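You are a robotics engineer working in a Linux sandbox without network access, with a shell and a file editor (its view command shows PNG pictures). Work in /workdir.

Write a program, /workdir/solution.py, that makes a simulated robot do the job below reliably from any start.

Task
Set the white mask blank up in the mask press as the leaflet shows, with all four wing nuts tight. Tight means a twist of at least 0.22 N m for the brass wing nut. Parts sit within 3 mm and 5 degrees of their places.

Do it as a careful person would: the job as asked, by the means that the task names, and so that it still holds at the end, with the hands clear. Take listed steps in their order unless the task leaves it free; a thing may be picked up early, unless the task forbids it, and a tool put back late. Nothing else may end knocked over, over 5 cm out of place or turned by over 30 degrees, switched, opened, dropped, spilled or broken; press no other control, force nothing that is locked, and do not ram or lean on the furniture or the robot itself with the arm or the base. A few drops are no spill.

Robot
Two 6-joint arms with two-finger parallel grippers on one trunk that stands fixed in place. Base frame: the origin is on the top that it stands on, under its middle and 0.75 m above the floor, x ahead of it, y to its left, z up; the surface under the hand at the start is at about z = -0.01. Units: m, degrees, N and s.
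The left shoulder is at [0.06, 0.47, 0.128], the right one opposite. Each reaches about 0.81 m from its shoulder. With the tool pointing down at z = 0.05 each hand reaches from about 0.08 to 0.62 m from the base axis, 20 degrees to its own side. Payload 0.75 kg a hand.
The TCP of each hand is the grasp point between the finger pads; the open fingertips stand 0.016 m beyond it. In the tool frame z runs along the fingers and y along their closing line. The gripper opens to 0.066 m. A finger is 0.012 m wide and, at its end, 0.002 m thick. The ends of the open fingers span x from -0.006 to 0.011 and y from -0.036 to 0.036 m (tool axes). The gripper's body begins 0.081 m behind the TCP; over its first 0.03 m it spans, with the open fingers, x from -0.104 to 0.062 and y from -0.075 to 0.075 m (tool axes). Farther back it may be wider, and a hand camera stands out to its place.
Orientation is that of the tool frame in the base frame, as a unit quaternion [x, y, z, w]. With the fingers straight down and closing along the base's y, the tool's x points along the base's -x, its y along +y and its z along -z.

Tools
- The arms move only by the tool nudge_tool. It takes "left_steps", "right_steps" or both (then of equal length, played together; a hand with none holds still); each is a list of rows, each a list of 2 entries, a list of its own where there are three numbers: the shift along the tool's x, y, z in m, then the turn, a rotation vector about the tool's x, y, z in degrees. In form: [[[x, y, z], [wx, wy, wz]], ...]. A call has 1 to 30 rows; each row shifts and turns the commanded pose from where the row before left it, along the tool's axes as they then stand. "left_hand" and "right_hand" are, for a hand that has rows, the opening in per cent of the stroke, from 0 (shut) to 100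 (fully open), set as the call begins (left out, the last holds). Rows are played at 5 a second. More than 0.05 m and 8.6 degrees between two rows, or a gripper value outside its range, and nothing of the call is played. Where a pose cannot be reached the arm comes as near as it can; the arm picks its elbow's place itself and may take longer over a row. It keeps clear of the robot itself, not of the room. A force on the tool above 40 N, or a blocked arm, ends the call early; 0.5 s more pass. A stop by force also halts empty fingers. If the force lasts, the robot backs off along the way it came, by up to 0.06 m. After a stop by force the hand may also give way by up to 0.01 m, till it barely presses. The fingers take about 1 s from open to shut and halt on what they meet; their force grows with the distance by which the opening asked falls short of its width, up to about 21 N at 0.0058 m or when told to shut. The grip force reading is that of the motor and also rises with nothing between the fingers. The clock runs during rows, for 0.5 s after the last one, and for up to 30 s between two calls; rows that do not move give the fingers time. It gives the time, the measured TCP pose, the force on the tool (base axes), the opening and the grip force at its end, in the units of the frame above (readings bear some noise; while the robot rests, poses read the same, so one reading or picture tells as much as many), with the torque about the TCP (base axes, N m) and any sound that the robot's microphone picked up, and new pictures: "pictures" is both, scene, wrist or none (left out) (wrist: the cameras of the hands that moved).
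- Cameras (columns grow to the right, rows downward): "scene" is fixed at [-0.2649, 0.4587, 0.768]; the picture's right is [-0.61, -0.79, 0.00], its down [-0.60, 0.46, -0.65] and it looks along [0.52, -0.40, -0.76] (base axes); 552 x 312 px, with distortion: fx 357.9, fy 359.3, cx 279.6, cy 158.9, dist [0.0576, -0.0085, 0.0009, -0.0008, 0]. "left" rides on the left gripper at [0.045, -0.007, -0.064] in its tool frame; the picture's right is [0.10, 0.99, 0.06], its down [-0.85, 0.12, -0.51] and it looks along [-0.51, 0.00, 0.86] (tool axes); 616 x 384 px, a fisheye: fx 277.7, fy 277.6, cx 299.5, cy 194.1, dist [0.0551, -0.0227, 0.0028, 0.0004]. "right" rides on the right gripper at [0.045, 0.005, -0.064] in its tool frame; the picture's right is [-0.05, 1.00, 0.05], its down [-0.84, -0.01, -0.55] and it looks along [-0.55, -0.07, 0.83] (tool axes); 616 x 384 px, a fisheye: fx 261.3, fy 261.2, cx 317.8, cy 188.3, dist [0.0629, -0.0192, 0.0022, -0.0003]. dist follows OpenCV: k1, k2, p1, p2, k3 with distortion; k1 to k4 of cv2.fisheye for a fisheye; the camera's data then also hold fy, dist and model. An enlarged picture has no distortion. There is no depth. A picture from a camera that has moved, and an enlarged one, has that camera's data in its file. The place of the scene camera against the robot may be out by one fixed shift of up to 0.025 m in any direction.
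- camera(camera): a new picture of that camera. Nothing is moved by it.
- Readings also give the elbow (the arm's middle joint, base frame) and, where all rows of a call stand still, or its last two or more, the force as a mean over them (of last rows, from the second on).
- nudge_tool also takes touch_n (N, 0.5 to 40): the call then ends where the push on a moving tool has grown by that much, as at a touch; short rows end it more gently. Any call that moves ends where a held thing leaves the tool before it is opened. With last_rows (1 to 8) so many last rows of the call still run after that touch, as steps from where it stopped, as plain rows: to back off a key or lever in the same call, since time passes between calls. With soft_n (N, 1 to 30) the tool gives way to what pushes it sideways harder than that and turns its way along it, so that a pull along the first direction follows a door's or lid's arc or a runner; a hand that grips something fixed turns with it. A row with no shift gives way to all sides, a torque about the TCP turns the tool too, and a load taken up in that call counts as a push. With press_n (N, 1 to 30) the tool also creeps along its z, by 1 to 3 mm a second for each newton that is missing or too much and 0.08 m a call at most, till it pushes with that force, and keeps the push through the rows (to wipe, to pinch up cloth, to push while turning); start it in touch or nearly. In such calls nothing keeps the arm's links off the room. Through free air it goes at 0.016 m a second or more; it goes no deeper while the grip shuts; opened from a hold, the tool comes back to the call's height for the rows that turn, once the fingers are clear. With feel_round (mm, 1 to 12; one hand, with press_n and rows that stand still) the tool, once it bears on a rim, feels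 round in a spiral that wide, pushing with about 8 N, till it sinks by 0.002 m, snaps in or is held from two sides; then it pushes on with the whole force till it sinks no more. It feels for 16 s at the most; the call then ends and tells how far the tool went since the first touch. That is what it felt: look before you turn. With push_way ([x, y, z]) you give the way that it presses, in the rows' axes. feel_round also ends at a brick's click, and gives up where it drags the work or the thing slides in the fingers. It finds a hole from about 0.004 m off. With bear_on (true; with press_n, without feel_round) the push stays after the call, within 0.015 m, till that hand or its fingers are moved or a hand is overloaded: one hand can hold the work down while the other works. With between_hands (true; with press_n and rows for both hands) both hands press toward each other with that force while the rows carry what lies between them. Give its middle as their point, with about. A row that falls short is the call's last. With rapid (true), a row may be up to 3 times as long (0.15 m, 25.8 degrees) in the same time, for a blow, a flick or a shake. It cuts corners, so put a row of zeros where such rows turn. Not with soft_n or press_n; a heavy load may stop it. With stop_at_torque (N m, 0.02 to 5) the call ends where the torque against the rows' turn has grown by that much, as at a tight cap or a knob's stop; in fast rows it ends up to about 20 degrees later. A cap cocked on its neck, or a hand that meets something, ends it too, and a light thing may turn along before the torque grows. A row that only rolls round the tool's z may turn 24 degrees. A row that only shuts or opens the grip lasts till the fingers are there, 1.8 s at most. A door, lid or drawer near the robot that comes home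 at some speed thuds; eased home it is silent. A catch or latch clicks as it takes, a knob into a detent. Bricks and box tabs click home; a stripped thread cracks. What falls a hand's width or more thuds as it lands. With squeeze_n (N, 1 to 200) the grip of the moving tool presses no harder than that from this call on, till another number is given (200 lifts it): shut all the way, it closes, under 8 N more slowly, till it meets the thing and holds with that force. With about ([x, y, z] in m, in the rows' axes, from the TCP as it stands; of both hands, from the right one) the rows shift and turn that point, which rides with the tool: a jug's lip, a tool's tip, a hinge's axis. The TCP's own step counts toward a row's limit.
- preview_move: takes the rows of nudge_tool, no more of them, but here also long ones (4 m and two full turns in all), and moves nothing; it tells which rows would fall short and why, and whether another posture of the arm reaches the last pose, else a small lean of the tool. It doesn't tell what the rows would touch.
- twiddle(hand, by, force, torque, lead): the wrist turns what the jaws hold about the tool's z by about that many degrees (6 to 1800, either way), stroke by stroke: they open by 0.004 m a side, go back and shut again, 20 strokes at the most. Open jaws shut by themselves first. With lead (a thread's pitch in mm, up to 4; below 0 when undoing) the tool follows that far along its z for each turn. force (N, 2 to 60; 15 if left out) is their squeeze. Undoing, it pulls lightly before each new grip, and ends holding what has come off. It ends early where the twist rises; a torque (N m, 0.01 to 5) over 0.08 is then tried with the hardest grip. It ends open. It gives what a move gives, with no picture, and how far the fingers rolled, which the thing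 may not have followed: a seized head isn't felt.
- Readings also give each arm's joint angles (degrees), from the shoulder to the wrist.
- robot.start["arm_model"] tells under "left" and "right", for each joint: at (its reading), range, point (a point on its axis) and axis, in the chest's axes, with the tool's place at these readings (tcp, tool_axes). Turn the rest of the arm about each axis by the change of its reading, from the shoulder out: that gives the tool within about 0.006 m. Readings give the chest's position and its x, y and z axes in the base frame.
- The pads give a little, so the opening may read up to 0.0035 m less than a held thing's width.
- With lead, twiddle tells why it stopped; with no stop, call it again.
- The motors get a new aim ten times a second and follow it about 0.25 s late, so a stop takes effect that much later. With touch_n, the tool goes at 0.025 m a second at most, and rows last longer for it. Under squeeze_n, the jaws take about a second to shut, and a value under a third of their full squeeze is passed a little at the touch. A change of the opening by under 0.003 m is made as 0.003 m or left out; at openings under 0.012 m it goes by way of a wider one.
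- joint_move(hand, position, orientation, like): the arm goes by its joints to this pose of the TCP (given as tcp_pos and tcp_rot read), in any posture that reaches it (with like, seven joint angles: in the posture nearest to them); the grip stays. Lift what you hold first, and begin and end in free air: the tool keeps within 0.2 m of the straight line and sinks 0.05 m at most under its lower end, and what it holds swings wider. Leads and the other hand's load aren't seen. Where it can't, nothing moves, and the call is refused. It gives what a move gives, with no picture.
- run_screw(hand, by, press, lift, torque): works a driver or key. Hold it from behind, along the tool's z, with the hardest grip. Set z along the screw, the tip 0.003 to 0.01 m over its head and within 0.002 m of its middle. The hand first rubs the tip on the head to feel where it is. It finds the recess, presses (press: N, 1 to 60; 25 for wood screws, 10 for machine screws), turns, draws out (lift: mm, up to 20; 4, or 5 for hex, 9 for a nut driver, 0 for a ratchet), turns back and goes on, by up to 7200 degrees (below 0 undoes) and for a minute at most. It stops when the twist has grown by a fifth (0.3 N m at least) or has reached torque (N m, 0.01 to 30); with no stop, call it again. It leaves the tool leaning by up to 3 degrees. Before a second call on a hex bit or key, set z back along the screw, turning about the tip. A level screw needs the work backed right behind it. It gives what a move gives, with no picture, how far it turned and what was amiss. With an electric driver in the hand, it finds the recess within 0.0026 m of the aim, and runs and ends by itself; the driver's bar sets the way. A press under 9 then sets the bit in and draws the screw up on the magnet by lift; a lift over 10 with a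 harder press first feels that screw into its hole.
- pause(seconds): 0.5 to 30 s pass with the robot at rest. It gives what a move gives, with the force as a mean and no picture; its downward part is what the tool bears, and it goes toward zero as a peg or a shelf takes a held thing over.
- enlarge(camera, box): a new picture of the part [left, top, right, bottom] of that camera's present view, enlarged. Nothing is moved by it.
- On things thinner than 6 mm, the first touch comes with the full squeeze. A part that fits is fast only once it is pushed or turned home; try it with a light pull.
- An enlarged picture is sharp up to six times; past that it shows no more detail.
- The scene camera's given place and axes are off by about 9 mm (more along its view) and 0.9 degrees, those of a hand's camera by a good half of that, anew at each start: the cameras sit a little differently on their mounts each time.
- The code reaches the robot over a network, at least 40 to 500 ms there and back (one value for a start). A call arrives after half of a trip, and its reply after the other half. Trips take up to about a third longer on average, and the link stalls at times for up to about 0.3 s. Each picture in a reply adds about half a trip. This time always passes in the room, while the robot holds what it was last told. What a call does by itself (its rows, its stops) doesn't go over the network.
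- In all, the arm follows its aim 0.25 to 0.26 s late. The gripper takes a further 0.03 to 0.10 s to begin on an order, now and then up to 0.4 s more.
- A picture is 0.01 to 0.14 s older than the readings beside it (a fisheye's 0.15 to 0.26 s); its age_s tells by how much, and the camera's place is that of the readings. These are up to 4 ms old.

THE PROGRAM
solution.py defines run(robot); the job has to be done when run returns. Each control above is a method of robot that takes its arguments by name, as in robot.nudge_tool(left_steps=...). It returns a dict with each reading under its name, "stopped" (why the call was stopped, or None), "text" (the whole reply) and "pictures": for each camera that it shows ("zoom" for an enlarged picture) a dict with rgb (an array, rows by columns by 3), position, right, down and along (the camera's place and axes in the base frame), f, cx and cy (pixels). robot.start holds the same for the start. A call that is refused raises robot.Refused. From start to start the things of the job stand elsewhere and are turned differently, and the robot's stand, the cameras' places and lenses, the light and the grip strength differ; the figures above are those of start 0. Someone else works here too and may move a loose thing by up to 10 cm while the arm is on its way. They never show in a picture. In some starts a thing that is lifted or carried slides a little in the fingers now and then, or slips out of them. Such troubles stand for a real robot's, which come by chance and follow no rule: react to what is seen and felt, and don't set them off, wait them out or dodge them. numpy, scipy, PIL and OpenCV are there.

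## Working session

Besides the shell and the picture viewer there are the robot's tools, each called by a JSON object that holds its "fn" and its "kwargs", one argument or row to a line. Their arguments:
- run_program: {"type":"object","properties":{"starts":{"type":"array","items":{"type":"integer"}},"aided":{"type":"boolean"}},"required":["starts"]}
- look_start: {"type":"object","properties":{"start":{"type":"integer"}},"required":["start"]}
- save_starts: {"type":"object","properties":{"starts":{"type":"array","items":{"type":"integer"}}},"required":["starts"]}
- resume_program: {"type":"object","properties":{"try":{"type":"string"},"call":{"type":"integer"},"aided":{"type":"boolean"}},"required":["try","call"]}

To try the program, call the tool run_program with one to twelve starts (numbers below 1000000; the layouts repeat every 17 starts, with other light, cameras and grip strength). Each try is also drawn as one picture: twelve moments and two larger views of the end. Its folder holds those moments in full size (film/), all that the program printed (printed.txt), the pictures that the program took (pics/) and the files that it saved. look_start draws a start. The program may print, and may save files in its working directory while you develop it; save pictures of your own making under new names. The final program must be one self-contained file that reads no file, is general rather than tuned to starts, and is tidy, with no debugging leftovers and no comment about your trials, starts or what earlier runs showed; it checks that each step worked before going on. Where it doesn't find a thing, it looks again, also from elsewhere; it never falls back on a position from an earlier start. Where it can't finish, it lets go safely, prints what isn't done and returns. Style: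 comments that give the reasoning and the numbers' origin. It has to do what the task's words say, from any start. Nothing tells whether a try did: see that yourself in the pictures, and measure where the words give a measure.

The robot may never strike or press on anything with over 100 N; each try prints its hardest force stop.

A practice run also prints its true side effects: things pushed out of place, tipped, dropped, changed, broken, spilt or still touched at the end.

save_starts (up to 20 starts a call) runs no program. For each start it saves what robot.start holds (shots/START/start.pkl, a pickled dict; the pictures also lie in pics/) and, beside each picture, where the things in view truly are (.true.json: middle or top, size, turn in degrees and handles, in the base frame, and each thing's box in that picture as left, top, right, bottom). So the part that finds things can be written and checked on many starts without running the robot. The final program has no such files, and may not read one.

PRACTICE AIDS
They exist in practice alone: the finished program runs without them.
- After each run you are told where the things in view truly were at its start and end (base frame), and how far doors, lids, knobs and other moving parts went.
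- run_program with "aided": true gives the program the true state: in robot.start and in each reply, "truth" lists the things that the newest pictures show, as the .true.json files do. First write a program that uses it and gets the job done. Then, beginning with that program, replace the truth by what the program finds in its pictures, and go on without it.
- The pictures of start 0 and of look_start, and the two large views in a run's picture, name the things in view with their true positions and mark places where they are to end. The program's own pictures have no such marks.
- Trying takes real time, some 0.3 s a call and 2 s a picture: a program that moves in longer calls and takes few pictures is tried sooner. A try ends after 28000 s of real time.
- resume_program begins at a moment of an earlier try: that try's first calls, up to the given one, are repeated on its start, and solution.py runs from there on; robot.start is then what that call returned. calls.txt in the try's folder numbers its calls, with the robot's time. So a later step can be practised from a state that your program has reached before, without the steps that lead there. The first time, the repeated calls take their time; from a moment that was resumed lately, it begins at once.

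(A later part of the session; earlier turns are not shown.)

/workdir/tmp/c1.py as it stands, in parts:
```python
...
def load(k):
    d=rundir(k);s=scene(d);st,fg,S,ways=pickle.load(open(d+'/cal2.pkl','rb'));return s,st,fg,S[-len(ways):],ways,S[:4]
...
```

```bash
cd /workdir && cat src/b_shapes.py src/c_parts.py
```

```text
# ---------------------------------------------------------------------------
# Shapes: edges to match in pictures, and convex solids that hide or collide.
# ---------------------------------------------------------------------------

class Shape:
    """Rows of `edges`: a point, the edge's direction, the normals of the two
    faces that meet there. An edge shows if it is a crease or lies on the
    outline. `solids` are the corner points of convex pieces."""

    def __init__(self, edges=(), solids=()):
        self.edges = np.concatenate(edges) if len(edges) else np.zeros((0, 4, 3))
        self.solids = [np.reshape(s, (-1, 3)) for s in solids]
        self.crease = np.sum(self.edges[:, 2] * self.edges[:, 3], 1) < 0.8

    def __add__(self, other):
        return Shape([self.edges, other.edges], self.solids + other.solids)

    def moved(self, T, scale=1.0):
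        edges = self.edges @ T[:3, :3].T
        edges[:, 0] = edges[:, 0] * scale + T[:3, 3]
        return Shape([edges], [apply(T, s * scale) for s in self.solids])

    @cached_property
    def corners(self):
        return np.concatenate(self.solids)

    @cached_property
    def middle(self):
        return (self.corners.min(0) + self.corners.max(0)) / 2

    @cached_property
    def radius(self):
        return norm(self.corners - self.middle, axis=1).max()

    @cached_property
    def points(self):
        """Corners and edge points, thinned to one in 2.5 mm, for collision tests."""
        points = np.vstack([self.corners, self.edges[:, 0]])
        return points[np.unique(np.round(points / 2.5), axis=0, return_index=True)[1]]

    @cached_property
    def planes(self):
        """For each solid: its face planes and a ball that holds it."""
        planes = []
        for solid in self.solids:
            # The bounding box's faces keep sharp corners from seeming to reach far out.
            bounds = np.column_stack([np.vstack([np.eye(3), -np.eye(3)]), np.r_[-solid.max(0), solid.min(0)]])
            faces = np.unique(np.vstack([ConvexHull(solid).equations, bounds]).round(4), axis=0)
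            middle = (solid.min(0) + solid.max(0)) / 2
            planes.append((faces.astype(np.float32), middle, norm(solid - middle, axis=1).max()))
        return planes

    def hides(self, points, eye, grow):
        """Which points are hidden from the eye by the solids, grown by `grow`."""
        hidden = np.zeros(len(points), bool)
        rays = eye - points
        lengths = np.sum(rays * rays, 1)
        for faces, middle, radius in self.planes:
            along = np.clip(np.sum((middle - points) * rays, 1) / lengths, 0, 1)
            near = np.flatnonzero(~hidden & (norm(points + along[:, None] * rays - middle, axis=1) < radius + grow))
            if len(near):
                height = points[near].astype(np.float32) @ faces[:, :3].T + (faces[:, 3] - grow)
                rate = rays[near].astype(np.float32) @ faces[:, :3].T + 1e-9
                cut = -height / rate
                enter = np.where(rate < 0, cut, 0).max(1).clip(0)
                leave = np.where(rate > 0, cut, 1).min(1).clip(None, 1)
                hidden[near] = enter < leave
        return hidden

    def clearance(self, points, far=30.0):
        """About how far each point is outside the solids (`far` at most)."""
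        gap = np.full(len(points), far)
        for faces, middle, radius in self.planes:
            near = np.flatnonzero(norm(points - middle, axis=1) < radius + far)
            if len(near):
                gap[near] = np.minimum(gap[near], (points[near] @ faces[:, :3].T + faces[:, 3]).max(1))
        return gap


def sample_edges(starts, ends, left, right, pitch):
    counts = np.maximum(1, np.round(norm(ends - starts, axis=1) / pitch)).astype(int)
    index = np.repeat(np.arange(len(counts)), counts)
    share = np.concatenate([(np.arange(n) + 0.5) / n for n in counts])[:, None]
    way = (ends - starts)[index]
    return np.stack([starts[index] + share * way, unit(way), left[index], right[index]], 1)


def loft(rings, pitch):
    """A solid through stacked rings of points, anticlockwise seen from the last."""
    rings = np.array(rings, float)
    ahead = np.roll(rings, -1, 1)
    walls = unit(np.cross(ahead[1:] - rings[:-1], rings[1:] - ahead[:-1]))
    caps = [unit(np.cross(rings[k], ahead[k]).sum(0)) * np.ones_like(rings[k]) for k in (0, -1)]
    faces = [-caps[0], *walls, caps[1]]
    edges = [sample_edges(rings[k], ahead[k], faces[k], faces[k + 1], pitch) for k in range(len(rings))]
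    edges += [sample_edges(rings[k], rings[k + 1], wall, np.roll(wall, 1, 0), pitch) for k, wall in enumerate(walls)]
    return Shape(edges, [rings])


def rim(ring, normal, pitch):
    """The mouth of a hole in a face; it shows whenever that face does."""
    normal = normal * np.ones_like(ring)
    return Shape([sample_edges(ring, np.roll(ring, -1, 0), normal, 0 * normal, pitch)])


def at_height(outline, z):
    return np.column_stack([outline, z * np.ones(len(outline))])


def upright(profile, y):
    """An outline in x and z, set at y."""
    return at_height(profile, y)[:, [0, 2, 1]]


def circle(diameter, n=24):
    a = np.arange(n) * 2 * np.pi / n
    return diameter / 2 * np.column_stack([np.cos(a), np.sin(a)])


def oblong(length, width):
    return np.array([[1, 1], [-1, 1], [-1, -1], [1, -1]]) * [length / 2, width / 2]


def almond(length, width, n=12):
    """The eye's outline: two circular arcs."""
    radius = (length ** 2 + width ** 2) / (4 * width)
    a = np.arcsin(length / 2 / radius) * np.linspace(1, -1, n, endpoint=False)
    arc = np.column_stack([radius * np.sin(a), radius * np.cos(a) - radius + width / 2])
    return np.vstack([arc, -arc])


def prism(outline, low, high, pitch):
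    return loft([at_height(outline, low), at_height(outline, high)], pitch)


def box(low, high):
    low, high = np.array(low, float), np.array(high, float)
    return prism(oblong(*(high - low)[:2]) + (low + high)[:2] / 2, low[2], high[2], 12)


def bore(diameter, height):
    ring = circle(diameter, 20)
    return rim(at_height(ring, height), UP, 2) + rim(at_height(ring, 0), -UP, 2)


def standing(shape, attitude, place, floor):
    """The pose of a shape that is turned like `attitude` and rests on a floor, its middle over a place."""
    middle, low = apply(attitude, shape.middle), apply(attitude, shape.corners)[:, 2].min()
    return shifted(*place[:2] - middle[:2], floor - low) @ attitude


class Thing:
    """A shape at a pose."""

    def __init__(self, shape, T, kind=None):
        self.shape, self.kind = shape, kind
        self.put(T)

    def put(self, T):
        self.pose, self.back = T, inv(T)
        self.middle, self.corners = apply(T, self.shape.middle), apply(T, self.shape.corners)
        self.low, self.high = self.corners.min(0), self.corners.max(0)

    def hides(self, points, eye, grow):
        return self.shape.hides(apply(self.back, points), apply(self.back, eye), grow)

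    def gap(self, others, far=25.0):
        """About the distance to the nearest of other things (`far` at most; below 0 if they overlap)."""
        for other in others:
            if np.maximum(self.low - other.high, other.low - self.high).max() < far:
                T = self.back @ other.pose
                far = min(self.shape.clearance(apply(T, other.shape.points), far).min(),
                          other.shape.clearance(apply(inv(T), self.shape.points), far).min())
        return far
# ---------------------------------------------------------------------------
# The parts, as measured from pictures of a set whose base plate is 224 mm
# long; one common scale is found while the job runs. A part's origin is the
# middle of its underside, with x along the mask and y toward its brow.
# ---------------------------------------------------------------------------

PLATE_TOP, DOME_TOP, STUD_TOP = 15.55, 54.23, 107.64
PLATE_FOOT = -1.8                      # the plate's rounded edge hides its foot
BOARD = 8.5                            # thickness of the board under the press
DOME_RADIUS, MASK_RADIUS, MASK_TOP = 142.45, 144.5, 33.2
BLOCK_HEIGHT, MOULD_TOP, HANDLE_TOP = 51.25, 49.9, 69.75
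BAR_HEIGHT, COLLAR_HEIGHT, HUB_HEIGHT, WINGSPAN = 11.4, 9.45, 9.48, 39.4
STUDS = oblong(152.28, 136.96)
EYES = [pose((side * 37.1, -3.84, 0), (0, 0, side * 10)) for side in (1, -1)]
EYE_RIMS = [apply(eye, at_height(almond(41.8, 19.45), 0))[:, :2] for eye in EYES]
HALF_TURN = turned(z=180)
DOWN = np.diag([-1.0, 1, -1, 1])       # the tool with its fingers straight down


def arch(x, top, radius):
    return top - radius + np.sqrt(radius ** 2 - x ** 2)


def arched_rim(outline, top, radius, pitch):
    x = outline[:, 0]
    normal = np.column_stack([x, 0 * x, arch(x, radius, radius)]) / radius
    return rim(at_height(outline, arch(x, top, radius)), normal, pitch)


def press_shape():
    x = np.linspace(90.45, -90.45, 21)
    dome = np.vstack([np.column_stack([x, arch(x, DOME_TOP, DOME_RADIUS)]), [[x[-1], PLATE_TOP], [x[0], PLATE_TOP]]])
    shape = prism(oblong(224, 174.7), 0, PLATE_TOP, 6) + loft([upright(dome, y) for y in (51.47, -51.47)], 6)
    for outline in EYE_RIMS:
        shape += arched_rim(outline, DOME_TOP, DOME_RADIUS, 3)
    for stud in STUDS:
        rings = (7.2, 22), (7.2, STUD_TOP - 1.5), (5.8, STUD_TOP)
        shape += loft([at_height(circle(d, 12) + stud, z) for d, z in rings], 2.5)
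        shape += Shape(solids=prism(circle(14.4, 8) + stud, PLATE_TOP, 22, 9).solids)
    return shape


def block_shape():
    end, body = almond(35.2, 13.3), almond(39.6, 17.9)
    rings = (end, 0), (body, 2.8), (body, BLOCK_HEIGHT - 2.8), (end, BLOCK_HEIGHT)
    return loft([at_height(*ring) for ring in rings], 2)


def mask_shape():
    half = np.array([(14, -31), (20, -31.8), (30, -36), (40, -40.4), (50, -41.5), (60, -39.5), (70, -33.5),
                     (75, -27.5), (80, -19.5), (85, -14.5), (90.2, -11), (90.2, 44), (80, 39.3), (70, 36.7),
                     (60, 35), (50, 34), (40, 33.7), (30, 34), (20, 35.3), (10, 39.5), (5, 43), (0, 48.5)])
    edges = arched_rim(np.vstack([half, half[-2::-1] * [-1, 1]]), MASK_TOP, MASK_RADIUS, 4).edges
    on_nose = (abs(edges[:, 0, 0]) < 14) & (edges[:, 0, 1] < 0)     # it stands out of the arch
    slats = [[(x, y, arch(x, MASK_TOP, MASK_RADIUS) - z) for x in (a, a + 20) for y in (-39, 39) for z in (0, 2)]
             for a in range(-90, 90, 20)]
    nose = [(0, 10, MASK_TOP), (-12, -33, MASK_TOP), (12, -33, MASK_TOP), (0, -39, MASK_TOP + 11)]
    shape = Shape([edges[~on_nose]], slats + [nose])
    for outline in EYE_RIMS:
        shape += arched_rim(outline, MASK_TOP, MASK_RADIUS, 2)
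    return shape


def mould_shape():
    body = prism(oblong(195.6, 102.5), 0, MOULD_TOP, 5)
    shape = Shape([body.edges[body.edges[:, 0, 2] > 1]], body.solids)   # the underside is hollow
    for outline in EYE_RIMS:
        shape += rim(at_height(outline, MOULD_TOP), UP, 2)
    return shape + prism(oblong(19.2, 43.75), MOULD_TOP, HANDLE_TOP, 3)


def bar_shape():
    shape = prism(oblong(18.9, 163.4), 0, BAR_HEIGHT, 3)
    for y in (68.48, -68.48):
        shape += bore(9.2, BAR_HEIGHT).moved(shifted(y=y))
    return shape


def collar_shape():
    return prism(circle(18.07, 32), 0, COLLAR_HEIGHT, 1.5) + bore(8.53, COLLAR_HEIGHT)


def nut_shape():
    profile = np.array([(8.5, 1.8), (13.3, 3), (19.7, 11.3), (19.1, 18), (16.9, 20.3), (10.7, 19.7), (6.6, 9.4)])
    wing = loft([upright(profile, y) for y in (1.67, -1.67)], 1.5)
    return prism(circle(17.06, 32), 0, HUB_HEIGHT, 1.5) + bore(8.13, HUB_HEIGHT) + wing + wing.moved(HALF_TURN)


@lru_cache(64)
def finger_shape(opening):
    """Both fingers in the tool's frame; only the edges near their tips are straight."""
    tip = [(9.29, 0, 15.2), (9.29, 0.25, 15.2), (-1.26, 0.25, 15.2), (-1.26, 0, 15.2)]
    waist = [(23.6, 4.45, -30), (16.7, 23.3, -30), (-17.6, 23.3, -30), (-17.6, 4.45, -30)]
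    root = [(x, y, z) for x in (-28, 29) for y in (6, 40) for z in (-45, -78)]
    shape = Shape()
    for side in (1, -1):
        tips, waists, roots = [(np.array(ring) + (0, opening / 2, 0)) * (1, side, 1) for ring in (tip, waist, root)]
        end = loft([waists[::side], tips[::side]], 1.2)
        shape += Shape([end.edges[end.edges[:, 0, 2] > -22]], end.solids + [np.vstack([waists, roots])])
    return shape


def palm_shape(mount):
    """The rest of the hand: rail, wrist, the bracket with its housing, and the camera."""
    return (box((-32, -75, -111), (28, 75, -78)) + box((-38, -38, -200), (38, 38, -111))
            + box((-38, -16, -111), (-32, 16, -85)) + box((-70, -16, -131), (-32, 16, -109))
            + box((-22, -22, -12), (22, 22, 12)).moved(pose((-86, 0, -116), (0, 25, 0)))
            + box((-10, -10, -24), (10, 10, -4)).moved(mount))


def leaflet_shape():
    """An A3 sheet that leans back on a foot, facing -x."""
    card = loft([upright(np.array([(-96, 0), (96, 0), (38, 265)]), y) for y in (210, -210)], 12)
    x, z = card.edges[:, 0, 0], card.edges[:, 0, 2]
    return Shape([card.edges[x + 96 - z * 134 / 265 < 1]], card.solids)


class Grip:
    """A way to hold a part: `pose` is the hand's in the part's frame.

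    The point `pinch` of the tool comes to `point`; the fingers close along the
    part's y turned by `yaw` (if `endwise`, along its z), and lean about that
    line by `pitch`. A part that `swings` may turn square to the fingers."""

    def __init__(self, point, width, yaw=0, pitch=0, cost=0, fits=True, pinch=(4, 0, 13), endwise=False, swings=False):
        self.pose = pose(point, (90 * endwise, 0, yaw)) @ DOWN @ turned(y=pitch) @ inv(shifted(*pinch))
        self.width, self.cost = width, cost + (pitch / (12 if swings else 30)) ** 2
        self.fits = fits and not endwise               # whether the part may be put on the press like this
        self.settled = Grip(point, width, yaw) if swings else self

    def askew(self, roll, yaw):
        """The same grip a little out of square, for tight corners; the part may turn square as the jaws shut."""
        grip = copy.copy(self)
        grip.pose = self.pose @ about((4, 0, 13), (roll, 0, yaw))
        grip.cost += (abs(roll) + abs(yaw)) / 3
        return grip


class Kind:
    """A sort of part. `colour` is above 0 for its pixels, given logarithms of
    red, green and blue; `rests` are the ways it may lie, each with the angles to
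    try; `twins` are the turns that leave it the same. The jaws open `spare` mm
    wider than it is; it still goes home if it is tipped by `give` degrees."""

    def __init__(self, name, count, shape, colour, rests, twins, grips, squeeze=200, spare=12, give=0):
        self.name, self.count, self.shape, self.colour, self.rests = name, count, shape, colour, rests
        self.twins, self.round = [about(shape.middle, twin[:3, :3]) for twin in twins], len(twins) > 10
        self.grips = sorted(grips, key=lambda grip: grip.cost)
        self.squeeze, self.spare, self.give = squeeze, spare, give
        self.cell = float(np.clip(shape.radius / 45, 0.45, 1.5))     # mm, for sweeps

    def resting(self, place, floor):
        """The poses that it may have on a floor, with its middle over a place."""
        return [standing(self.shape, turned(z=yaw) @ rest, place, floor) for rest, yaws in self.rests for yaw in yaws]


def make_kinds(scale):
    """The six sorts of part, in the leaflet's order."""
    same, flip = np.eye(4), turned(x=180)
    leans = range(-60, 61, 10)

    def sized(shape):
        return shape.moved(same, scale)

    def grips(point, width, pitches=leans, **more):
        return [Grip(np.multiply(point, scale), width * scale, pitch=pitch, **more) for pitch in pitches]

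    block = Kind("eye block", 2, sized(block_shape()), lambda r, g, b: r - g - np.maximum(0.36, g - b + 0.2),
                 [(same, range(0, 180, 6)), (turned(x=90), range(0, 180, 6))],
                 [same, HALF_TURN, flip, flip @ HALF_TURN],
                 grips((0, 0, 42.5), 17.9, range(-20, 21, 10)) + grips((0, 0, 45), 17.9, cost=1)
                 + grips((0, 0, 44), 39.6, yaw=90, cost=3)
                 + grips((0, 0, 34), 39.6, range(-90, 91, 10), yaw=90, cost=2, fits=False)
                 + grips((0, 0, BLOCK_HEIGHT / 2), BLOCK_HEIGHT, range(-40, 41, 20), cost=20, endwise=True))
    # The mask is wider than the jaws: they take the bridge of its nose through
    # both eyes, where these are as wide as a fingertip, and press it lightly.
    mask = Kind("mask", 1, sized(mask_shape()), None, [(same, range(0, 360, 5)), (turned(x=31), range(0, 360, 5))], [same],
                [grip for yaw in (90, -90) for grip in grips((0, -6.3, 28), 49, range(-30, 31, 10), yaw=yaw, swings=True)],
                squeeze=8, spare=11, give=5)
    mould = Kind("top mould", 1, sized(mould_shape()), None, [(same, range(0, 360, 4))], [same],
                 [grip for yaw, width, cost in ((90, 19.2, 0), (-90, 19.2, 0), (0, 43.75, 2), (180, 43.75, 2))
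                  for grip in grips((0, 0, 57), width, range(-40, 41, 10), yaw=yaw, cost=cost)])
    bar = Kind("clamp bar", 2, sized(bar_shape()), lambda r, g, b: b - np.maximum(r + 0.3, g + 0.1),
               [(same, range(0, 180, 2))], [same, HALF_TURN, flip, flip @ HALF_TURN],
               grips((0, 0, 4.5), 18.9, (-10, 0, 10), yaw=90) + grips((0, 0, 7), 18.9, yaw=90, cost=1))
    collar = Kind("collar", 4, sized(collar_shape()), lambda r, g, b: -0.4 - np.maximum(r, b),
                  [(same, [0]), (turned(x=90), range(0, 180, 12)), (turned(x=35), range(0, 360, 24))],
                  [turned(z=yaw) @ side for yaw in range(0, 360, 15) for side in (same, flip)],
                  grips((0, 0, 4.5), 18.07) + grips((0, 0, 7), 18.07, cost=1)
                  + grips((0, -2, COLLAR_HEIGHT / 2), COLLAR_HEIGHT, [0], cost=20, endwise=True))
    nut = Kind("wing nut", 4, sized(nut_shape()), lambda r, g, b: g - b - np.maximum(0.36, r - g + 0.1),
               [(same, range(0, 180, 8)), (turned(x=121), range(0, 360, 10)), (turned(y=37), range(0, 360, 12))],
               [same, HALF_TURN],
               grips((0, 0, 14), WINGSPAN, yaw=90, pinch=(3, 0, 7))
               + grips((0, 0, 13), WINGSPAN, yaw=90, cost=2)
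               + [grip for side in (1, -1) for grip in grips((0, 0, 11.5), WINGSPAN, side * np.arange(60, 151, 10),
                                                             yaw=90, pinch=(4 + 2 * side, 0, 13), fits=False)]
               + [grip for yaw in (-20, 0, 20) for grip in grips((0, 0, 7), 17.06, yaw=yaw, cost=1)])
    return block, mask, mould, bar, collar, nut
```

```bash
cd /workdir && cat src/d_vision.py src/f_calibration.py src/h_plan.py
```

```text
# ---------------------------------------------------------------------------
# Vision: a shape's edges are slid over a picture to find it, then fitted.
# ---------------------------------------------------------------------------

class View:
    """A hand camera's picture, with the state of its arm at that moment."""

    def __init__(self, arm, picture):
        self.arm, self.rgb = arm, picture["rgb"]
        self.joints, self.opening = arm.joints_at(picture), arm.opening
        self.focus = np.array([picture["f"], picture.get("fy", picture["f"])])
        self.centre = np.array([picture["cx"], picture["cy"]])
        self.size = np.array(self.rgb.shape[1::-1])
        self.lens = None
        if picture.get("model") == "fisheye":
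            angle = np.linspace(0, 1.5, 300)
            self.lens = angle, angle * np.polyval([*picture["dist"][::-1], 1], angle ** 2)

    @property
    def hand(self):
        return self.arm.hand_at(self.joints)

    @property
    def camera(self):
        return self.hand @ self.arm.mount

    @property
    def fingers(self):
        return Thing(finger_shape(round(self.opening, 1)), self.hand)

    @cached_property
    def image(self):
        """Logarithms make an edge's strength the same in light and in shade."""
        return cv2.GaussianBlur(np.log(self.rgb.astype(np.float32) + 25), (0, 0), 0.8)

    @cached_property
    def channels(self):
        """Red, green and blue without the camera's tint; the picture's middle brightness counts as 0."""
        even = cv2.GaussianBlur(self.image, (0, 0), self.focus[0] / 900) - self.arm.tint.astype(np.float32)
        return np.moveaxis(even - np.percentile(even[::8, ::8, 1], 65), 2, 0)

    def pixels(self, points):
        """Where points of the camera's frame show."""
        if self.lens is None:
            return points[..., :2] / points[..., 2:].clip(1) * self.focus + self.centre
        angle = np.arctan2(norm(points[..., :2], axis=-1), points[..., 2])
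        return unit(points[..., :2]) * np.interp(angle, *self.lens)[..., None] * self.focus + self.centre

    def project(self, points):
        return self.pixels(apply(inv(self.camera), points))

    def ray(self, pixel):
        flat = (pixel - self.centre) / self.focus
        if self.lens is not None:
            flat = unit(flat) * np.tan(np.interp(norm(flat), *self.lens[::-1]))
        return self.camera[:3, :3] @ unit(np.append(flat, 1))

    def covers(self, pixels, margin=4):
        """Which pixels lie in the picture; a fisheye's ends in a dark ring."""
        inside = np.all((pixels > margin) & (pixels < self.size - margin), -1)
        if self.lens is not None:
            inside &= norm(pixels - self.centre, axis=-1) < 0.48 * self.size[0] - margin
        return inside

    def outline(self, things, grow=5):
        """A mask of the pixels that the things take up."""
        mask = np.zeros(self.rgb.shape[:2], np.uint8)
        for thing in things:
            for solid in thing.shape.solids:
                corners = self.project(apply(thing.pose, solid)).clip(-5000, 5000)
                cv2.fillConvexPoly(mask, cv2.convexHull(corners.astype(np.int32)), 1)
        return cv2.dilate(mask, np.ones((2 * grow + 1,) * 2, np.uint8))


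def showing(shape, T, eye, others=(), most=600):
    """The edges of a shape at pose T that can be seen from the eye."""
    own_eye = apply(inv(T), eye)
    toward = unit(own_eye - shape.edges[:, 0])
    a, b = np.sum(toward * shape.edges[:, 2], 1), np.sum(toward * shape.edges[:, 3], 1)
    edges = shape.edges[(a * b < 0) | (shape.crease & (np.maximum(a, b) > 0.1))]
    edges = edges[np.linspace(0, len(edges) - 1, min(most, len(edges))).astype(int)]
    edges = edges[~shape.hides(edges[:, 0], own_eye, -0.5)]
    for other in others:
        edges = edges[~other.hides(apply(T, edges[:, 0]), eye, 1.2)]
    return edges


def sweep(view, shape, poses, reach, cell, others=(), plane=np.eye(3)):
    """Slides each pose by up to `reach` along the plane's x and y, and gives
    (share of edges matched, best pose) for each, the best first.

    The picture is redrawn on layers parallel to the plane, where a slide of
    the shape is a plain shift whatever the perspective."""
    frame = pose(apply(poses[0], shape.middle), plane)
    camera = view.camera
    eye = apply(inv(frame), camera[:3, 3])
    steps = int(np.ceil(reach / cell))
    half = steps + int(1.25 * shape.radius / cell) + 4
    grid = np.dstack(np.meshgrid(*[np.arange(-half, half + 1) * cell] * 2)).reshape(-1, 2)
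    spacing = max(3 * cell, 1.5 * cell * abs(eye[2]) / reach)
    image = cv2.GaussianBlur(view.image, (0, 0), max(0.3, 0.4 * cell * view.focus[0] / norm(eye)))
    blind = view.outline([view.fingers])

    @lru_cache(None)
    def layer(level):
        """How well each of eight edge directions is met, all over one layer."""
        pixels = view.pixels(apply(inv(camera) @ frame, at_height(grid, level * spacing)))
        pixels = pixels.reshape(2 * half + 1, -1, 2).astype(np.float32)
        flat = cv2.remap(image, pixels, None, cv2.INTER_LINEAR, borderMode=cv2.BORDER_REPLICATE)
        unseen = ~view.covers(pixels) | (cv2.remap(blind, pixels, None, cv2.INTER_NEAREST) > 0)
        dx, dy = (cv2.Sobel(flat, -1, *order, scale=0.25) for order in ((1, 0), (0, 1)))
        xx, yy, xy = (cv2.transform(product, np.ones((1, 3))) for product in (dx * dx, dy * dy, dx * dy))
        strength, maps = (xx + yy) / (xx + yy + 0.012), []
        for angle in np.arange(8) * np.pi / 8:
            s, c = float(np.sin(angle)), float(np.cos(angle))
            met = strength * cv2.pow((s * s * xx - 2 * s * c * xy + c * c * yy) / (xx + yy + 1e-9), 4)
            met = 0.7 * cv2.dilate(met, np.ones((3, 3))) + 0.3 * met
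            maps.append(np.where(unseen, np.float32(0.3), met))
        return maps

    found = []
    for T in poses:
        edges = showing(shape, T, camera[:3, 3], others, most=260)
        if len(edges) < 12:
            continue
        points = apply(inv(frame) @ T, np.stack([edges[:, 0], edges[:, 0] + edges[:, 1]]))
        levels = np.round(points[0, :, 2] / spacing).astype(int)
        cast = eye[:2] + (points - eye)[..., :2] * ((levels * spacing - eye[2]) / (points[..., 2] - eye[2]))[..., None]
        ways = np.round(np.arctan2(*(cast[1] - cast[0]).T[::-1]) * 8 / np.pi).astype(int) % 8
        starts = np.round(cast[0] / cell).astype(int).clip(steps - half, half - steps) + half - steps
        total = np.zeros((2 * steps + 1,) * 2, np.float32)
        for level, way, (x, y) in zip(levels.tolist(), ways.tolist(), starts.tolist()):
            total += layer(level)[way][y:y + len(total), x:x + len(total)]
        _, best, _, (x, y) = cv2.minMaxLoc(total)
        found.append((best / len(edges), pose(plane @ [(x - steps) * cell, (y - steps) * cell, 0]) @ T))
    return sorted(found, key=lambda item: -item[0]) or [(0.0, poses[0])]


def match_edges(view, edges, M, reach):
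    """Looks across each edge (M: shape in camera) for a near, strong step in
    colour; gives its pixel, the direction looked along and a weight."""
    points = apply(M, edges[:, 0])
    pixels = view.pixels(points)
    along = unit(view.pixels(points + 0.1 * edges[:, 1] @ M[:3, :3].T) - pixels)
    across = along[:, ::-1] * [1, -1]
    offsets = np.arange(-reach - 2, reach + 3.0)
    lines = pixels[:, None] + offsets[:, None] * across[:, None]
    profile = sum(cv2.remap(view.image, (lines + side * along[:, None]).astype(np.float32), None,
                            cv2.INTER_LINEAR, borderMode=cv2.BORDER_REPLICATE) for side in (-1.5, 0, 1.5)) / 3
    step = norm(profile[:, 2:] - profile[:, :-2], axis=2)
    before, here, after, offsets = step[:, :-2], step[:, 1:-1], step[:, 2:], offsets[2:-2]
    peak = (here >= after) & (here > before)
    best = np.arange(len(edges)), (peak * here ** 2 / (here ** 2 + 0.01) * np.exp(-(offsets / reach) ** 2)).argmax(1)
    fine = (0.5 * (before - after) / (before - 2 * here + after - 1e-9))[best].clip(-0.5, 0.5)
    weight = peak[best] * np.clip((here[best] - 0.03) / 0.08, 0, 1)
    return pixels + (offsets[best[1]] + fine)[:, None] * across, across, weight


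class Fit:
    """A shape's pose, fitted to the edges in one or more views.

    It starts at T, which is about `off` mm from the truth, and is held to T
    by `spread` (three shifts and three turns, in `axes`). `score` is the share
    of the edges that were met; `information` tells how firmly the pictures
    alone fix a step of the pose in its own frame, and `pull` which way."""

    def __init__(self, views, shape, T, off, spread, others=(), axes=np.eye(3)):
        self.pose, self.score, self.count = T, 0.0, 0
        start = pose(apply(T, shape.middle), axes)
        cameras = [view.camera for view in views]
        hiders = [[*others, view.fingers] for view in views]
        stiffness = 1 / np.square(spread, dtype=float)
        for narrowing in (1, 0.6, 0.35, 0.2, 0):
            matches = []
            for view, camera, hiding in zip(views, cameras, hiders):
                M = inv(camera) @ self.pose
                edges = showing(shape, self.pose, camera[:3, 3], hiding)
                edges = edges[view.covers(view.pixels(apply(M, edges[:, 0])))]
                if len(edges) >= 8:
                    distance = np.median(norm(apply(M, edges[:, 0]), axis=1))
                    reach = int(np.clip(narrowing * off * view.focus[0] / distance, 3, 30))
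                    matches.append((view, inv(camera), edges[:, 0], reach, *match_edges(view, edges, M, reach)))
            if not matches:
                return
            for _ in range(3):
                self.weigh(matches)
                # The prior is about the shape's middle; the step is in the shape's frame.
                turn = axes.T @ self.pose[:3, :3]
                lever = np.radians(np.cross(np.eye(3), shape.middle)).T
                link = np.block([[turn, turn @ lever], [0 * turn, turn]])
                drift = step_of(inv(start) @ self.pose @ inv(T) @ start)
                step = np.linalg.solve(self.information + link.T * stiffness @ link,
                                       self.pull - link.T @ (stiffness * drift))
                self.pose = self.pose @ stepped(step)
        self.weigh(matches)

    def weigh(self, matches):
        self.information, self.pull, met = np.zeros((6, 6)), np.zeros(6), []
        for view, back, points, reach, found, across, weight in matches:
            M = back @ self.pose
            pixels = view.pixels(apply(M, points))
            miss = np.sum((found - pixels) * across, 1)
            slope = np.sum((view.pixels(apply(M, points + 0.1 * np.eye(3)[:, None])) - pixels) * across, 2).T / 0.1
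            slope = np.hstack([slope, np.radians(np.cross(points, slope))])
            # An edge is good to half a pixel, and the models to about 0.15 mm.
            noise = np.hypot(reach / 5, 0.15 * norm(slope[:, :3], axis=1))
            trust = weight / (1 + (miss / (1.5 * noise)) ** 2) / (2 * noise) ** 2
            self.information += slope.T * trust @ slope
            self.pull += slope.T @ (trust * miss)
            met.append(weight * np.exp(-(miss / (2.5 * noise)) ** 2))
        met = np.concatenate(met)
        self.score, self.count = met.mean(), len(met)
# ---------------------------------------------------------------------------
# Calibration. The hands are degrees off their readings, and the fits have
# under 1 mm to spare. Pictures of the press from many sides give the arms'
# errors, the cameras' mounts, the parts' scale and the press's pose together.
# ---------------------------------------------------------------------------

class Calibration:
    # Expected errors of one arm: joint offsets, how its base stands, camera mount.
    ARM_SPREAD = [1, 1, 1, 3, 2, 4] + [1, 1, 1, 0.6, 0.6, 0.01] + [5, 5, 9, 0.5, 0.5, 0.5]

    def __init__(self, arms):
        self.arms, self.sightings = arms, []
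        self.first_guess = np.eye(4)
        # The state: both arms, the scale in per cent, a step of the press.
        self.prior = np.diag(1 / np.square(2 * self.ARM_SPREAD + [4] + [40, 40, 25, 0.4, 0.4, 10]))
        self.use(np.zeros(len(self.prior)))

    def use(self, state):
        self.state = state
        for arm, (offsets, stand, mount) in zip(self.arms, state[:36].reshape(2, 3, 6)):
            arm.offsets, arm.mount = offsets, arm.given_mount @ stepped(mount)
            arm.stand = pose(stand[:3]) @ about(arm.shoulder * (1, 1, 0.5), stand[3:])
        self.scale, self.press = 1 + state[36] / 100, self.first_guess @ stepped(state[37:])

    def add(self, view, fit):
        """Takes in a fit of the press's model at the present scale; gives whether it was the right way round."""
        if not self.sightings:
            self.first_guess = pose(fit.pose[:3, 3], (0, 0, heading(fit.pose[:3, 0])))
        if apart(fit.pose, self.first_guess)[1] > 90:
            return False
        covariance = np.linalg.inv(fit.information + np.diag([0.01] * 3 + [0.1] * 3))
        camera = inv(fit.pose @ stepped(covariance @ fit.pull)) @ view.camera
        # The camera strays from the arm's model by about 0.12 mm and 0.04 degrees.
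        lever = np.vstack([np.radians(np.cross(camera[:3, 3], np.eye(3))).T, np.eye(3)])
        covariance += np.diag([0.12 ** 2] * 3 + [0] * 3) + 0.04 ** 2 * lever @ lever.T
        self.sightings.append((view.arm, view.joints, self.scale, camera, np.linalg.cholesky(np.linalg.inv(covariance)).T))
        self.solve()
        return True

    def misfits(self, state):
        self.use(state)
        misfits = []
        for arm, joints, scale, camera, weight in self.sightings:
            expected = inv(arm.hand_at(joints) @ arm.mount) @ self.press
            expected[:3, 3] *= scale / self.scale      # a model that is too large is seen too far away
            misfits.append(weight @ step_of(camera @ expected))
        return np.array(misfits)

    def solve(self):
        """Gauss-Newton steps; a sighting that stays far off the rest loses its weight."""
        state = self.state
        for _ in range(2):
            misfit = self.misfits(state).ravel()
            slope = np.array([self.misfits(state + 0.01 * e).ravel() - misfit for e in np.eye(len(state))]).T / 0.01
            trust = np.ones(len(misfit))
            for _ in range(6):
                step = -np.linalg.solve(self.prior + slope.T * trust @ slope, self.prior @ state + slope.T @ (trust * misfit))
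                self.strain = norm((misfit + slope @ step).reshape(-1, 6), axis=1)
                trust = np.repeat(1 / (1 + (self.strain / 5) ** 2), 6)
            state = state + step
        self.use(state)
# ---------------------------------------------------------------------------
# Planning: which arm takes which part, how, and where to. A part that lies
# wrongly or on the wrong side is first set down upright on a free spot.
# ---------------------------------------------------------------------------

Hold = namedtuple("Hold", "cost twin opening")
Move = namedtuple("Move", "cost arm grip source take target leave")


class Site:
    """A pose where a part is taken or let go, which the hand reaches from `rise` mm straight above."""

    def __init__(self, scene, kind, T, rise=40.0, thing=None, seat=None):
        self.scene, self.kind, self.pose, self.rise, self.thing, self.seat = scene, kind, T, rise, thing, seat
        self.holds = {}
        part = Thing(kind.shape, T)
        self.floor = scene.level if seat else part.low[2]
        self.obstacles = scene.obstacles(thing)
        if scene.off_board(part.middle) > (0 if self.floor < scene.level - BOARD / 2 else 10):
            self.obstacles.append(Thing(scene.board.shape, shifted(z=self.floor + BOARD - scene.level) @ scene.board.pose))

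    def hold(self, arm, grip):
        """The best way for an arm to have the part here in a grip, or None."""
        if (arm, grip) not in self.holds:
            best = None
            efforts = [(self.effort(arm, self.pose @ twin @ grip.pose), twin) for twin in self.kind.twins]
            for effort, twin in sorted(efforts, key=lambda item: item[0]):
                for narrowing in (1, 2):
                    if effort + 3 * (narrowing - 1) < (best.cost if best else np.inf):
                        opening = min(STROKE, grip.width + self.kind.spare / narrowing)
                        cost = effort + 3 * (narrowing - 1) + self.crowding(arm, self.pose @ twin @ grip.pose, opening)
                        best = Hold(cost, twin, opening) if cost < (best.cost if best else np.inf) else best
            self.holds[arm, grip] = best
        return self.holds[arm, grip]

    def effort(self, arm, hand):
        """A cost for leaning, for joints near their ends and for what has failed before."""
        lean, above = angle_between(hand[:3, 2], -UP), shifted(z=self.rise) @ hand
        if self.seat and self.kind.give:
            hand, above = arm.stretched(hand, self.kind.give), arm.stretched(above, 2 * self.kind.give)
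        if lean > 65 or (slack := arm.slack(hand)) < 2 or arm.slack(above) < 0:
            return np.inf
        failures = sum(max(apart(hand, failed)) < 16 for failed in self.scene.failures)
        return (lean / 40) ** 2 + (hand[2, 1] / 0.15) ** 2 + 25 / (slack + 3) + (0, 1, 8, np.inf)[min(failures, 3)]

    def crowding(self, arm, hand, opening):
        """A cost for coming near other things on the way down."""
        cost = 0
        for height in np.linspace(0, self.rise, 3):
            fingers, palm = (Thing(shape, shifted(z=height) @ hand) for shape in (finger_shape(round(opening)), arm.palm))
            if fingers.low[2] < self.floor + 1 or palm.low[2] < self.scene.level + 3:
                return np.inf
            room = min(fingers.gap(self.obstacles, 7) - 1, palm.gap(self.obstacles, 19) / 2 - 3.5)
            if room < 0:
                return np.inf
            cost = max(cost, (6 - room) ** 2 / 6)
        forearm = np.linspace(arm.shoulder, hand[:3, 3], 15)[9:-2]
        for fixture in self.scene.fixtures:
            if (Thing(finger_shape(STROKE), hand).gap([fixture], 33) < 33 or Thing(arm.palm, hand).gap([fixture]) < 14
                    or norm(forearm[:, :2] - fixture.pose[:2, 3], axis=1).min() < 110):
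                if not arm.allows(shifted(*3 * unit((fixture.pose - hand)[:2, 3])) @ hand):
                    return np.inf
        return cost


def passable(move):
    """Whether there is a way to carry the part."""
    source, grip = move.source, move.grip
    ends = [move.arm.stretched(shifted(z=site.rise) @ site.pose @ hold.twin @ grip.pose, 2 * site.kind.give)
            for site, hold in ((source, move.take), (move.target, move.leave))]
    return source.scene.route(move.arm, ends, move.arm.bulk(grip.width, Thing(source.kind.shape, inv(grip.pose))), source.thing)


def best_move(arms, sources, targets, bound=np.inf, grips=None):
    best = None
    for grip, arm, target in itertools.product(grips or sources[0].kind.grips, arms, targets):
        if grip.cost < bound and (grip.fits or not target.seat):
            for source in sources:
                take = source.hold(arm, grip)
                leave = take and grip.cost + take.cost < bound and target.hold(arm, grip)
                if leave:
                    cost = grip.cost + take.cost + leave.cost + (0 if target.hold(arm, grip.settled) else 15)
                    if cost < bound and passable(move := Move(cost, arm, grip, source, take, target, leave)):
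                        best, bound = move, cost
    return best


def free_poses(scene, thing, attitudes, wish):
    """Poses for a part on level, free floor, sorted by a cost of their place."""
    shape, others = thing.shape, scene.obstacles(thing)
    places = [np.array([x, y, 0.0]) for x in range(110, 460, 25) for y in range(-375, 376, 25)]
    for place in sorted(places, key=wish):
        outside = scene.off_board(place) > 0
        for attitude in attitudes:
            part = Thing(shape, standing(shape, attitude, place, scene.level - BOARD * outside))
            foot = part.corners[part.corners[:, 2] < part.low[2] + 4]
            edge = scene.off_board(foot)
            if (edge.min() > 12 if outside else edge.max() < -8) and part.gap(others, 20) >= 20:
                yield part.pose


def strain(arm, place):
    """An arm works best some 0.38 m from its shoulder."""
    return ((norm((place - arm.shoulder)[:2]) - 380) / 100) ** 2


def relay(scene, source, targets):
    """The best move to a free spot where the part stands upright and can go on to the press."""
    kind, thing = source.kind, source.thing
    takers = [arm for arm in scene.arms if any(t.hold(arm, g) for t in targets for g in kind.grips[:8] if g.fits)]
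    givers = [arm for arm in scene.arms if any(source.hold(arm, grip) for grip in kind.grips)]
    if not givers or not takers:
        return None

    def wish(place):
        return norm(place - thing.middle) / 400 + sum(min(strain(arm, place) for arm in arms) for arms in (givers, takers))

    best, bound = None, np.inf
    uprights = [turned(z=yaw) for yaw in ((0,) if kind.round else (0, 90, 45, 135))]
    for count, T in enumerate(free_poses(scene, thing, uprights, wish)):
        if count >= (12 if best else 90):
            break
        onward = best_move(takers, [Site(scene, kind, T, thing=thing)], targets, bound)
        if onward:
            # A nut or collar that is let go leaning by this much still falls upright.
            leans = (0, 20, -20, 35, -35) if kind.shape.radius < 25 and tilt(source.pose) > 60 else (0,)
            poses = [standing(kind.shape, T @ turned(x=lean), T[:3, 3], T[2, 3]) for lean in leans]
            move = best_move(givers, [source], [Site(scene, kind, P, thing=thing) for P in poses], bound - onward.cost)
            if move:
                bound = move.cost + onward.cost
                best = move._replace(cost=bound)
    return best


def fetch(scene, source, targets):
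    """For a part that is hemmed in: a move that keeps its attitude, to where a relay can take it up."""
    kind, thing = source.kind, source.thing
    attitudes = [turned(z=yaw) @ thing.pose for yaw in range(0, 360, 45)]
    others = scene.obstacles(thing)

    def wish(arm, place):              # as much room all round as there is
        return strain(arm, place) * 10 + norm(place - thing.middle) / 5 - min(
            other.shape.clearance(apply(other.back, [place + 60 * UP]), 170).item() for other in others)

    def ease(site):
        return min((grip.cost + hold.cost for arm in scene.arms for grip in kind.grips if (hold := site.hold(arm, grip))),
                   default=np.inf)

    square, *skewed = itertools.product((0, -11, 11), (0, -15, 15))
    for skews, arm in itertools.product(([square], skewed), scene.arms):
        grips = [grip.askew(*skew) for grip in kind.grips for skew in skews]
        if grips := [grip for grip in grips if source.hold(arm, grip)]:
            poses = itertools.islice(free_poses(scene, thing, attitudes, partial(wish, arm)), 40)
            for stop in sorted((Site(scene, kind, T, thing=thing) for T in poses), key=ease):
                if (move := best_move([arm], [source], [stop], grips=grips)) and relay(scene, stop, targets):
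                    return move
    return None


def plan(scene, kind, seats):
    """The next move toward filling one of the seats, or None."""
    things = [thing for thing in scene.loose if thing.kind is kind]
    in_the_way = [thing for thing in things if thing.low[2] > scene.level + PLATE_TOP / 2 and thing.gap([scene.press]) < 25]
    sources = [Site(scene, kind, thing.pose, thing=thing) for thing in in_the_way or things]
    targets = [Site(scene, kind, seat.at(seat.free), seat.clear - seat.free, seat=seat) for seat in seats]
    if not sources:
        return None
    move = best_move(scene.arms, sources, targets)
    if not move or move.cost > 11:     # awkward enough for a second move to pay
        moves = [move and move._replace(cost=move.cost - 5), *(relay(scene, source, targets) for source in sources)]
        move = min(filter(None, moves), key=lambda move: move.cost, default=None)
    for source in sources:
        move = move or fetch(scene, source, targets)
    if move: note('PLAN', kind.name, move.arm.name, move.cost, 'from', move.source.thing.middle.round(), 'to', ps(move.target.pose), 'seat' if move.target.seat else 'RELAY', 'w', move.grip.width, 'lean', angle_between(move.grip.pose[:3, 2], -UP), move.take.cost, move.leave.cost)  #dev
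    return move
```

```bash
cd /workdir && cat > exp/st1.py <<'E'
import pickle,sys,numpy as np
np.set_printoptions(precision=2, suppress=True, linewidth=220)
S=pickle.load(open(sys.argv[1]+'/stops.pkl','rb'))
# find runs of >=4 identical goals
i=0
while i<len(S):
    j=i
    while j<len(S) and S[j][0]==S[i][0] and np.abs(S[j][3]-S[i][3]).max()<1e-6: j+=1
    if j-i>=5:
        print('---',i,S[i][0],'held',S[i][2],S[i][3])
        for s in S[i-1:j]: print('   way',s[4],'cmd-goal',s[5]-s[3],'got-goal',s[6]-s[3],s[7])
    i=j
E
./py exp/st1.py runs/040_start48 | head -40; sed -n 255,262p runs/040_start48/calls.txt | cut -c1-260
```

```text
--- 81 left held False [42.09 23.97 92.31 -2.15 63.73 50.95]
   way [ 0.16  1.    1.   -0.23 -1.   -1.  ] cmd-goal [-0.08 -0.49  0.02 -0.03 -0.42 -0.36] got-goal [-0.08 -0.24 -0.17 -0.02 -0.2   0.04] 4
   way [ 1.    1.    1.    0.33 -1.   -0.53] cmd-goal [ 0.19 -0.39  0.09  0.07 -0.34 -0.21] got-goal [-0.07 -0.3  -0.19 -0.22 -0.28 -0.08] 1
   way [0.84 1.   1.   1.   1.   0.98] cmd-goal [ 0.17 -0.27  0.16  0.24  0.18  0.34] got-goal [-0.04 -0.32 -0.11 -0.22 -0.33 -0.05] 1
   way [0.52 1.   1.   1.   1.   0.62] cmd-goal [ 0.08 -0.14  0.21  0.33  0.31  0.23] got-goal [ 0.14 -0.2  -0.24 -0.1   0.24 -0.06] 1
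   way [-1.    1.    1.    1.   -1.    0.69] cmd-goal [-0.4  -0.06  0.3   0.37 -0.23  0.27] got-goal [-0.2  -0.19 -0.14  0.15 -0.3  -0.14] 1
   way [ 1.  1.  1. -1.  1.  1.] cmd-goal [ 0.2   0.02  0.36 -0.1   0.24  0.43] got-goal [-0.02  0.7   0.11 -0.17  0.21  0.42] 1
--- 191 left held True [  61.84   30.9    63.45   -3.26   84.75 -128.74]
   way [ 0.    1.    1.    0.64 -1.    1.  ] cmd-goal [ 0.06 -0.62 -0.05 -0.04 -0.18  0.53] got-goal [ 0.01 -0.15  0.2  -0.09 -0.47  0.05] 1
   way [ 0.74  1.    1.   -0.04 -1.    0.18] cmd-goal [ 0.24 -0.56 -0.13 -0.06  0.01  0.25] got-goal [-0.07 -0.16  0.45 -0.03 -0.46 -0.1 ] 1
   way [ 0.89  1.   -1.    0.38  1.    1.  ] cmd-goal [ 0.3  -0.5  -1.08 -0.03  0.22  0.53] got-goal [ 0.12  0.24 -0.31 -0.06  0.16  0.07] 1
   way [-1.   -1.    1.    0.77 -1.   -0.88] cmd-goal [-0.2  -2.12 -0.29  0.02  0.18 -0.08] got-goal [ 0.09  0.31 -0.38  0.07  0.39  0.14] 1
   way [-1.   -1.    1.   -0.84 -1.   -1.  ] cmd-goal [-0.23 -2.24 -0.14 -0.1   0.03 -0.16] got-goal [-0.   -0.06 -0.12 -0.16  0.2   0.07] 1
   way [ 0.    0.73  1.    1.   -1.   -0.82] cmd-goal [ 0.02 -0.82 -0.09  0.02 -0.05 -0.13] got-goal [-0.01 -0.08  0.31  0.07 -0.34 -0.05] 1
--- 234 left held True [66.21 40.8  51.16  0.25 56.82 -5.69]
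   way [ 1.  1. -1. -1.  1.  1.] cmd-goal [ 0.34 -0.72 -1.13 -0.22  0.08  0.48] got-goal [ 0.04 -0.01  0.23  0.11 -0.07 -0.05] 1
   way [-0.29  0.42  1.   -1.   -1.    1.  ] cmd-goal [-0.05 -1.17 -0.28 -0.27 -0.35  0.5 ] got-goal [ 0.08 -0.18  0.6   0.01 -0.54  0.  ] 1
   way [-1.    1.   -1.   -0.07  1.   -0.01] cmd-goal [-0.28 -0.66 -1.25 -0.08  0.13  0.17] got-goal [-0.01 -0.11  0.49  0.2  -0.27 -0.18] 1
   way [ 0.1  1.  -1.  -1.   1.   1. ] cmd-goal [ 0.04 -0.62 -1.45 -0.32  0.24  0.54] got-goal [ 0.08 -0.17  0.34 -0.13 -0.21  0.12] 1
   way [-1.  1. -1.  1.  1. -1.] cmd-goal [-0.3  -0.55 -1.59  0.1   0.33 -0.11] got-goal [ 0.05 -0.05 -0.32 -0.    0.28  0.05] 1
   way [-0.65  0.67  1.    0.01 -1.   -0.59] cmd-goal [-0.21 -0.82 -0.54 -0.08 -0.12 -0.  ] got-goal [ 0.01 -0.07  0.02  0.21 -0.27 -0.13] 1
   way [-0.14  0.85 -0.2  -1.    1.    1.  ] cmd-goal [-0.06 -0.64 -1.1  -0.31  0.23  0.51] got-goal [-0.02 -0.05 -0.04 -0.12  0.47  0.08] 1
   way [ 0.29  0.57  0.51  1.   -1.   -0.97] cmd-goal [ 0.07 -0.87 -0.77  0.06 -0.04 -0.09] got-goal [-0.03  0.15 -0.47 -0.06  0.29 -0.01] 1
   way [ 0.37 -1.    1.    0.8  -1.    0.18] cmd-goal [ 0.1  -2.24 -0.39  0.05 -0.15  0.25] got-goal [-0.02  0.04 -0.04  0.18  0.09 -0.08] 1
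--- 321 left held False [ 76.41  22.76  77.53  -3.16  79.24 -28.97]
   way [-1.    1.    1.    1.   -1.   -0.38] cmd-goal [-0.07  0.08 -0.05  0.03  0.02  0.26] got-goal [ 0.13  0.14  0.45  0.22  0.14 -0.05] 6
   way [-1.   -1.   -1.   -1.   -1.    0.62] cmd-goal [-0.12 -1.96 -1.7  -0.25 -0.04  0.61] got-goal [ 0.09 -0.42 -0.26  0.14 -0.18 -0.01] 1
   way [-1.    1.    1.   -1.    1.    0.18] cmd-goal [-0.16  0.04 -0.22 -0.3   0.47  0.46] got-goal [ 0.13  0.18  0.13 -0.13  0.2   0.02] 1
   way [-1.   -1.   -1.    1.   -1.   -0.31] cmd-goal [-0.21 -1.8  -1.61 -0.06  0.02  0.29] got-goal [ 0.12  0.11 -0.88 -0.14  0.41  0.04] 1
   way [-1.   -1.    1.    1.   -1.   -0.56] cmd-goal [-0.26 -1.84 -0.23 -0.   -0.14  0.2 ] got-goal [ 0.12 -0.31  0.05 -0.08 -0.25  0.16] 1
   way [-1.    1.   -0.58  1.    1.   -1.  ] cmd-goal [-0.31 -0.02 -1.07  0.03  0.38 -0.  ] got-goal [-0.02 -0.    0.16  0.15 -0.15 -0.18] 1
--- 326 left held False [76.35 22.78 77.41 -3.16 79.33 95.72]
   way [-1.    1.   -0.58  1.    1.   -1.  ] cmd-goal [-0.31 -0.02 -1.07  0.03  0.38 -0.  ] got-goal [-0.02 -0.    0.16  0.15 -0.15 -0.18] 1
   way [-1.   -1.   -1.   -1.    0.84  1.  ] cmd-goal [-0.3  -1.72 -1.34 -0.25  0.4   0.71] got-goal [-0.12 -0.24  0.13  0.04  0.03  0.18] 1
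   way [ 1.    1.   -1.   -0.52 -0.41 -1.  ] cmd-goal [ 0.24 -0.01 -1.39 -0.21  0.1   0.06] got-goal [-0.1   0.22 -0.18  0.04 -0.12 -0.24] 1
   way [ 1.  -1.   1.  -0.5  1.   1. ] cmd-goal [ 0.28 -1.64 -0.26 -0.22  0.45  0.65] got-goal [-0.11 -0.12  0.44  0.02 -0.17 -0.37] 1
   way [ 1.    1.   -1.   -0.31  1.    1.  ] cmd-goal [ 0.32 -0.09 -1.34 -0.2   0.51  0.8 ] got-goal [-0.06 -0.09  0.37  0.02  0.    0.37] 1
   way [ 0.78  1.   -1.   -0.2  -0.01 -1.  ] cmd-goal [ 0.28 -0.05 -1.49 -0.19  0.26  0.15] got-goal [-0.03 -0.02  0.04  0.04 -0.08  0.39] 1
--- 434 right held False [ 69.54   4.4  105.03  -0.07  70.33 -66.47]
   way [-0.26  1.    1.    1.   -1.   -0.51] cmd-goal [-0.19 -0.48  0.11  0.33 -0.23 -0.54] got-goal [-0.23  0.33 -0.54  0.19  0.22 -0.46] 6
255 304.5 s nudge_tool
256 305.5 s nudge_tool
257 306.4 s nudge_tool
258 307.4 s nudge_tool
259 308.4 s nudge_tool
260 309.4 s nudge_tool
261 311.8 s nudge_tool
262 313.1 s nudge_tool
```

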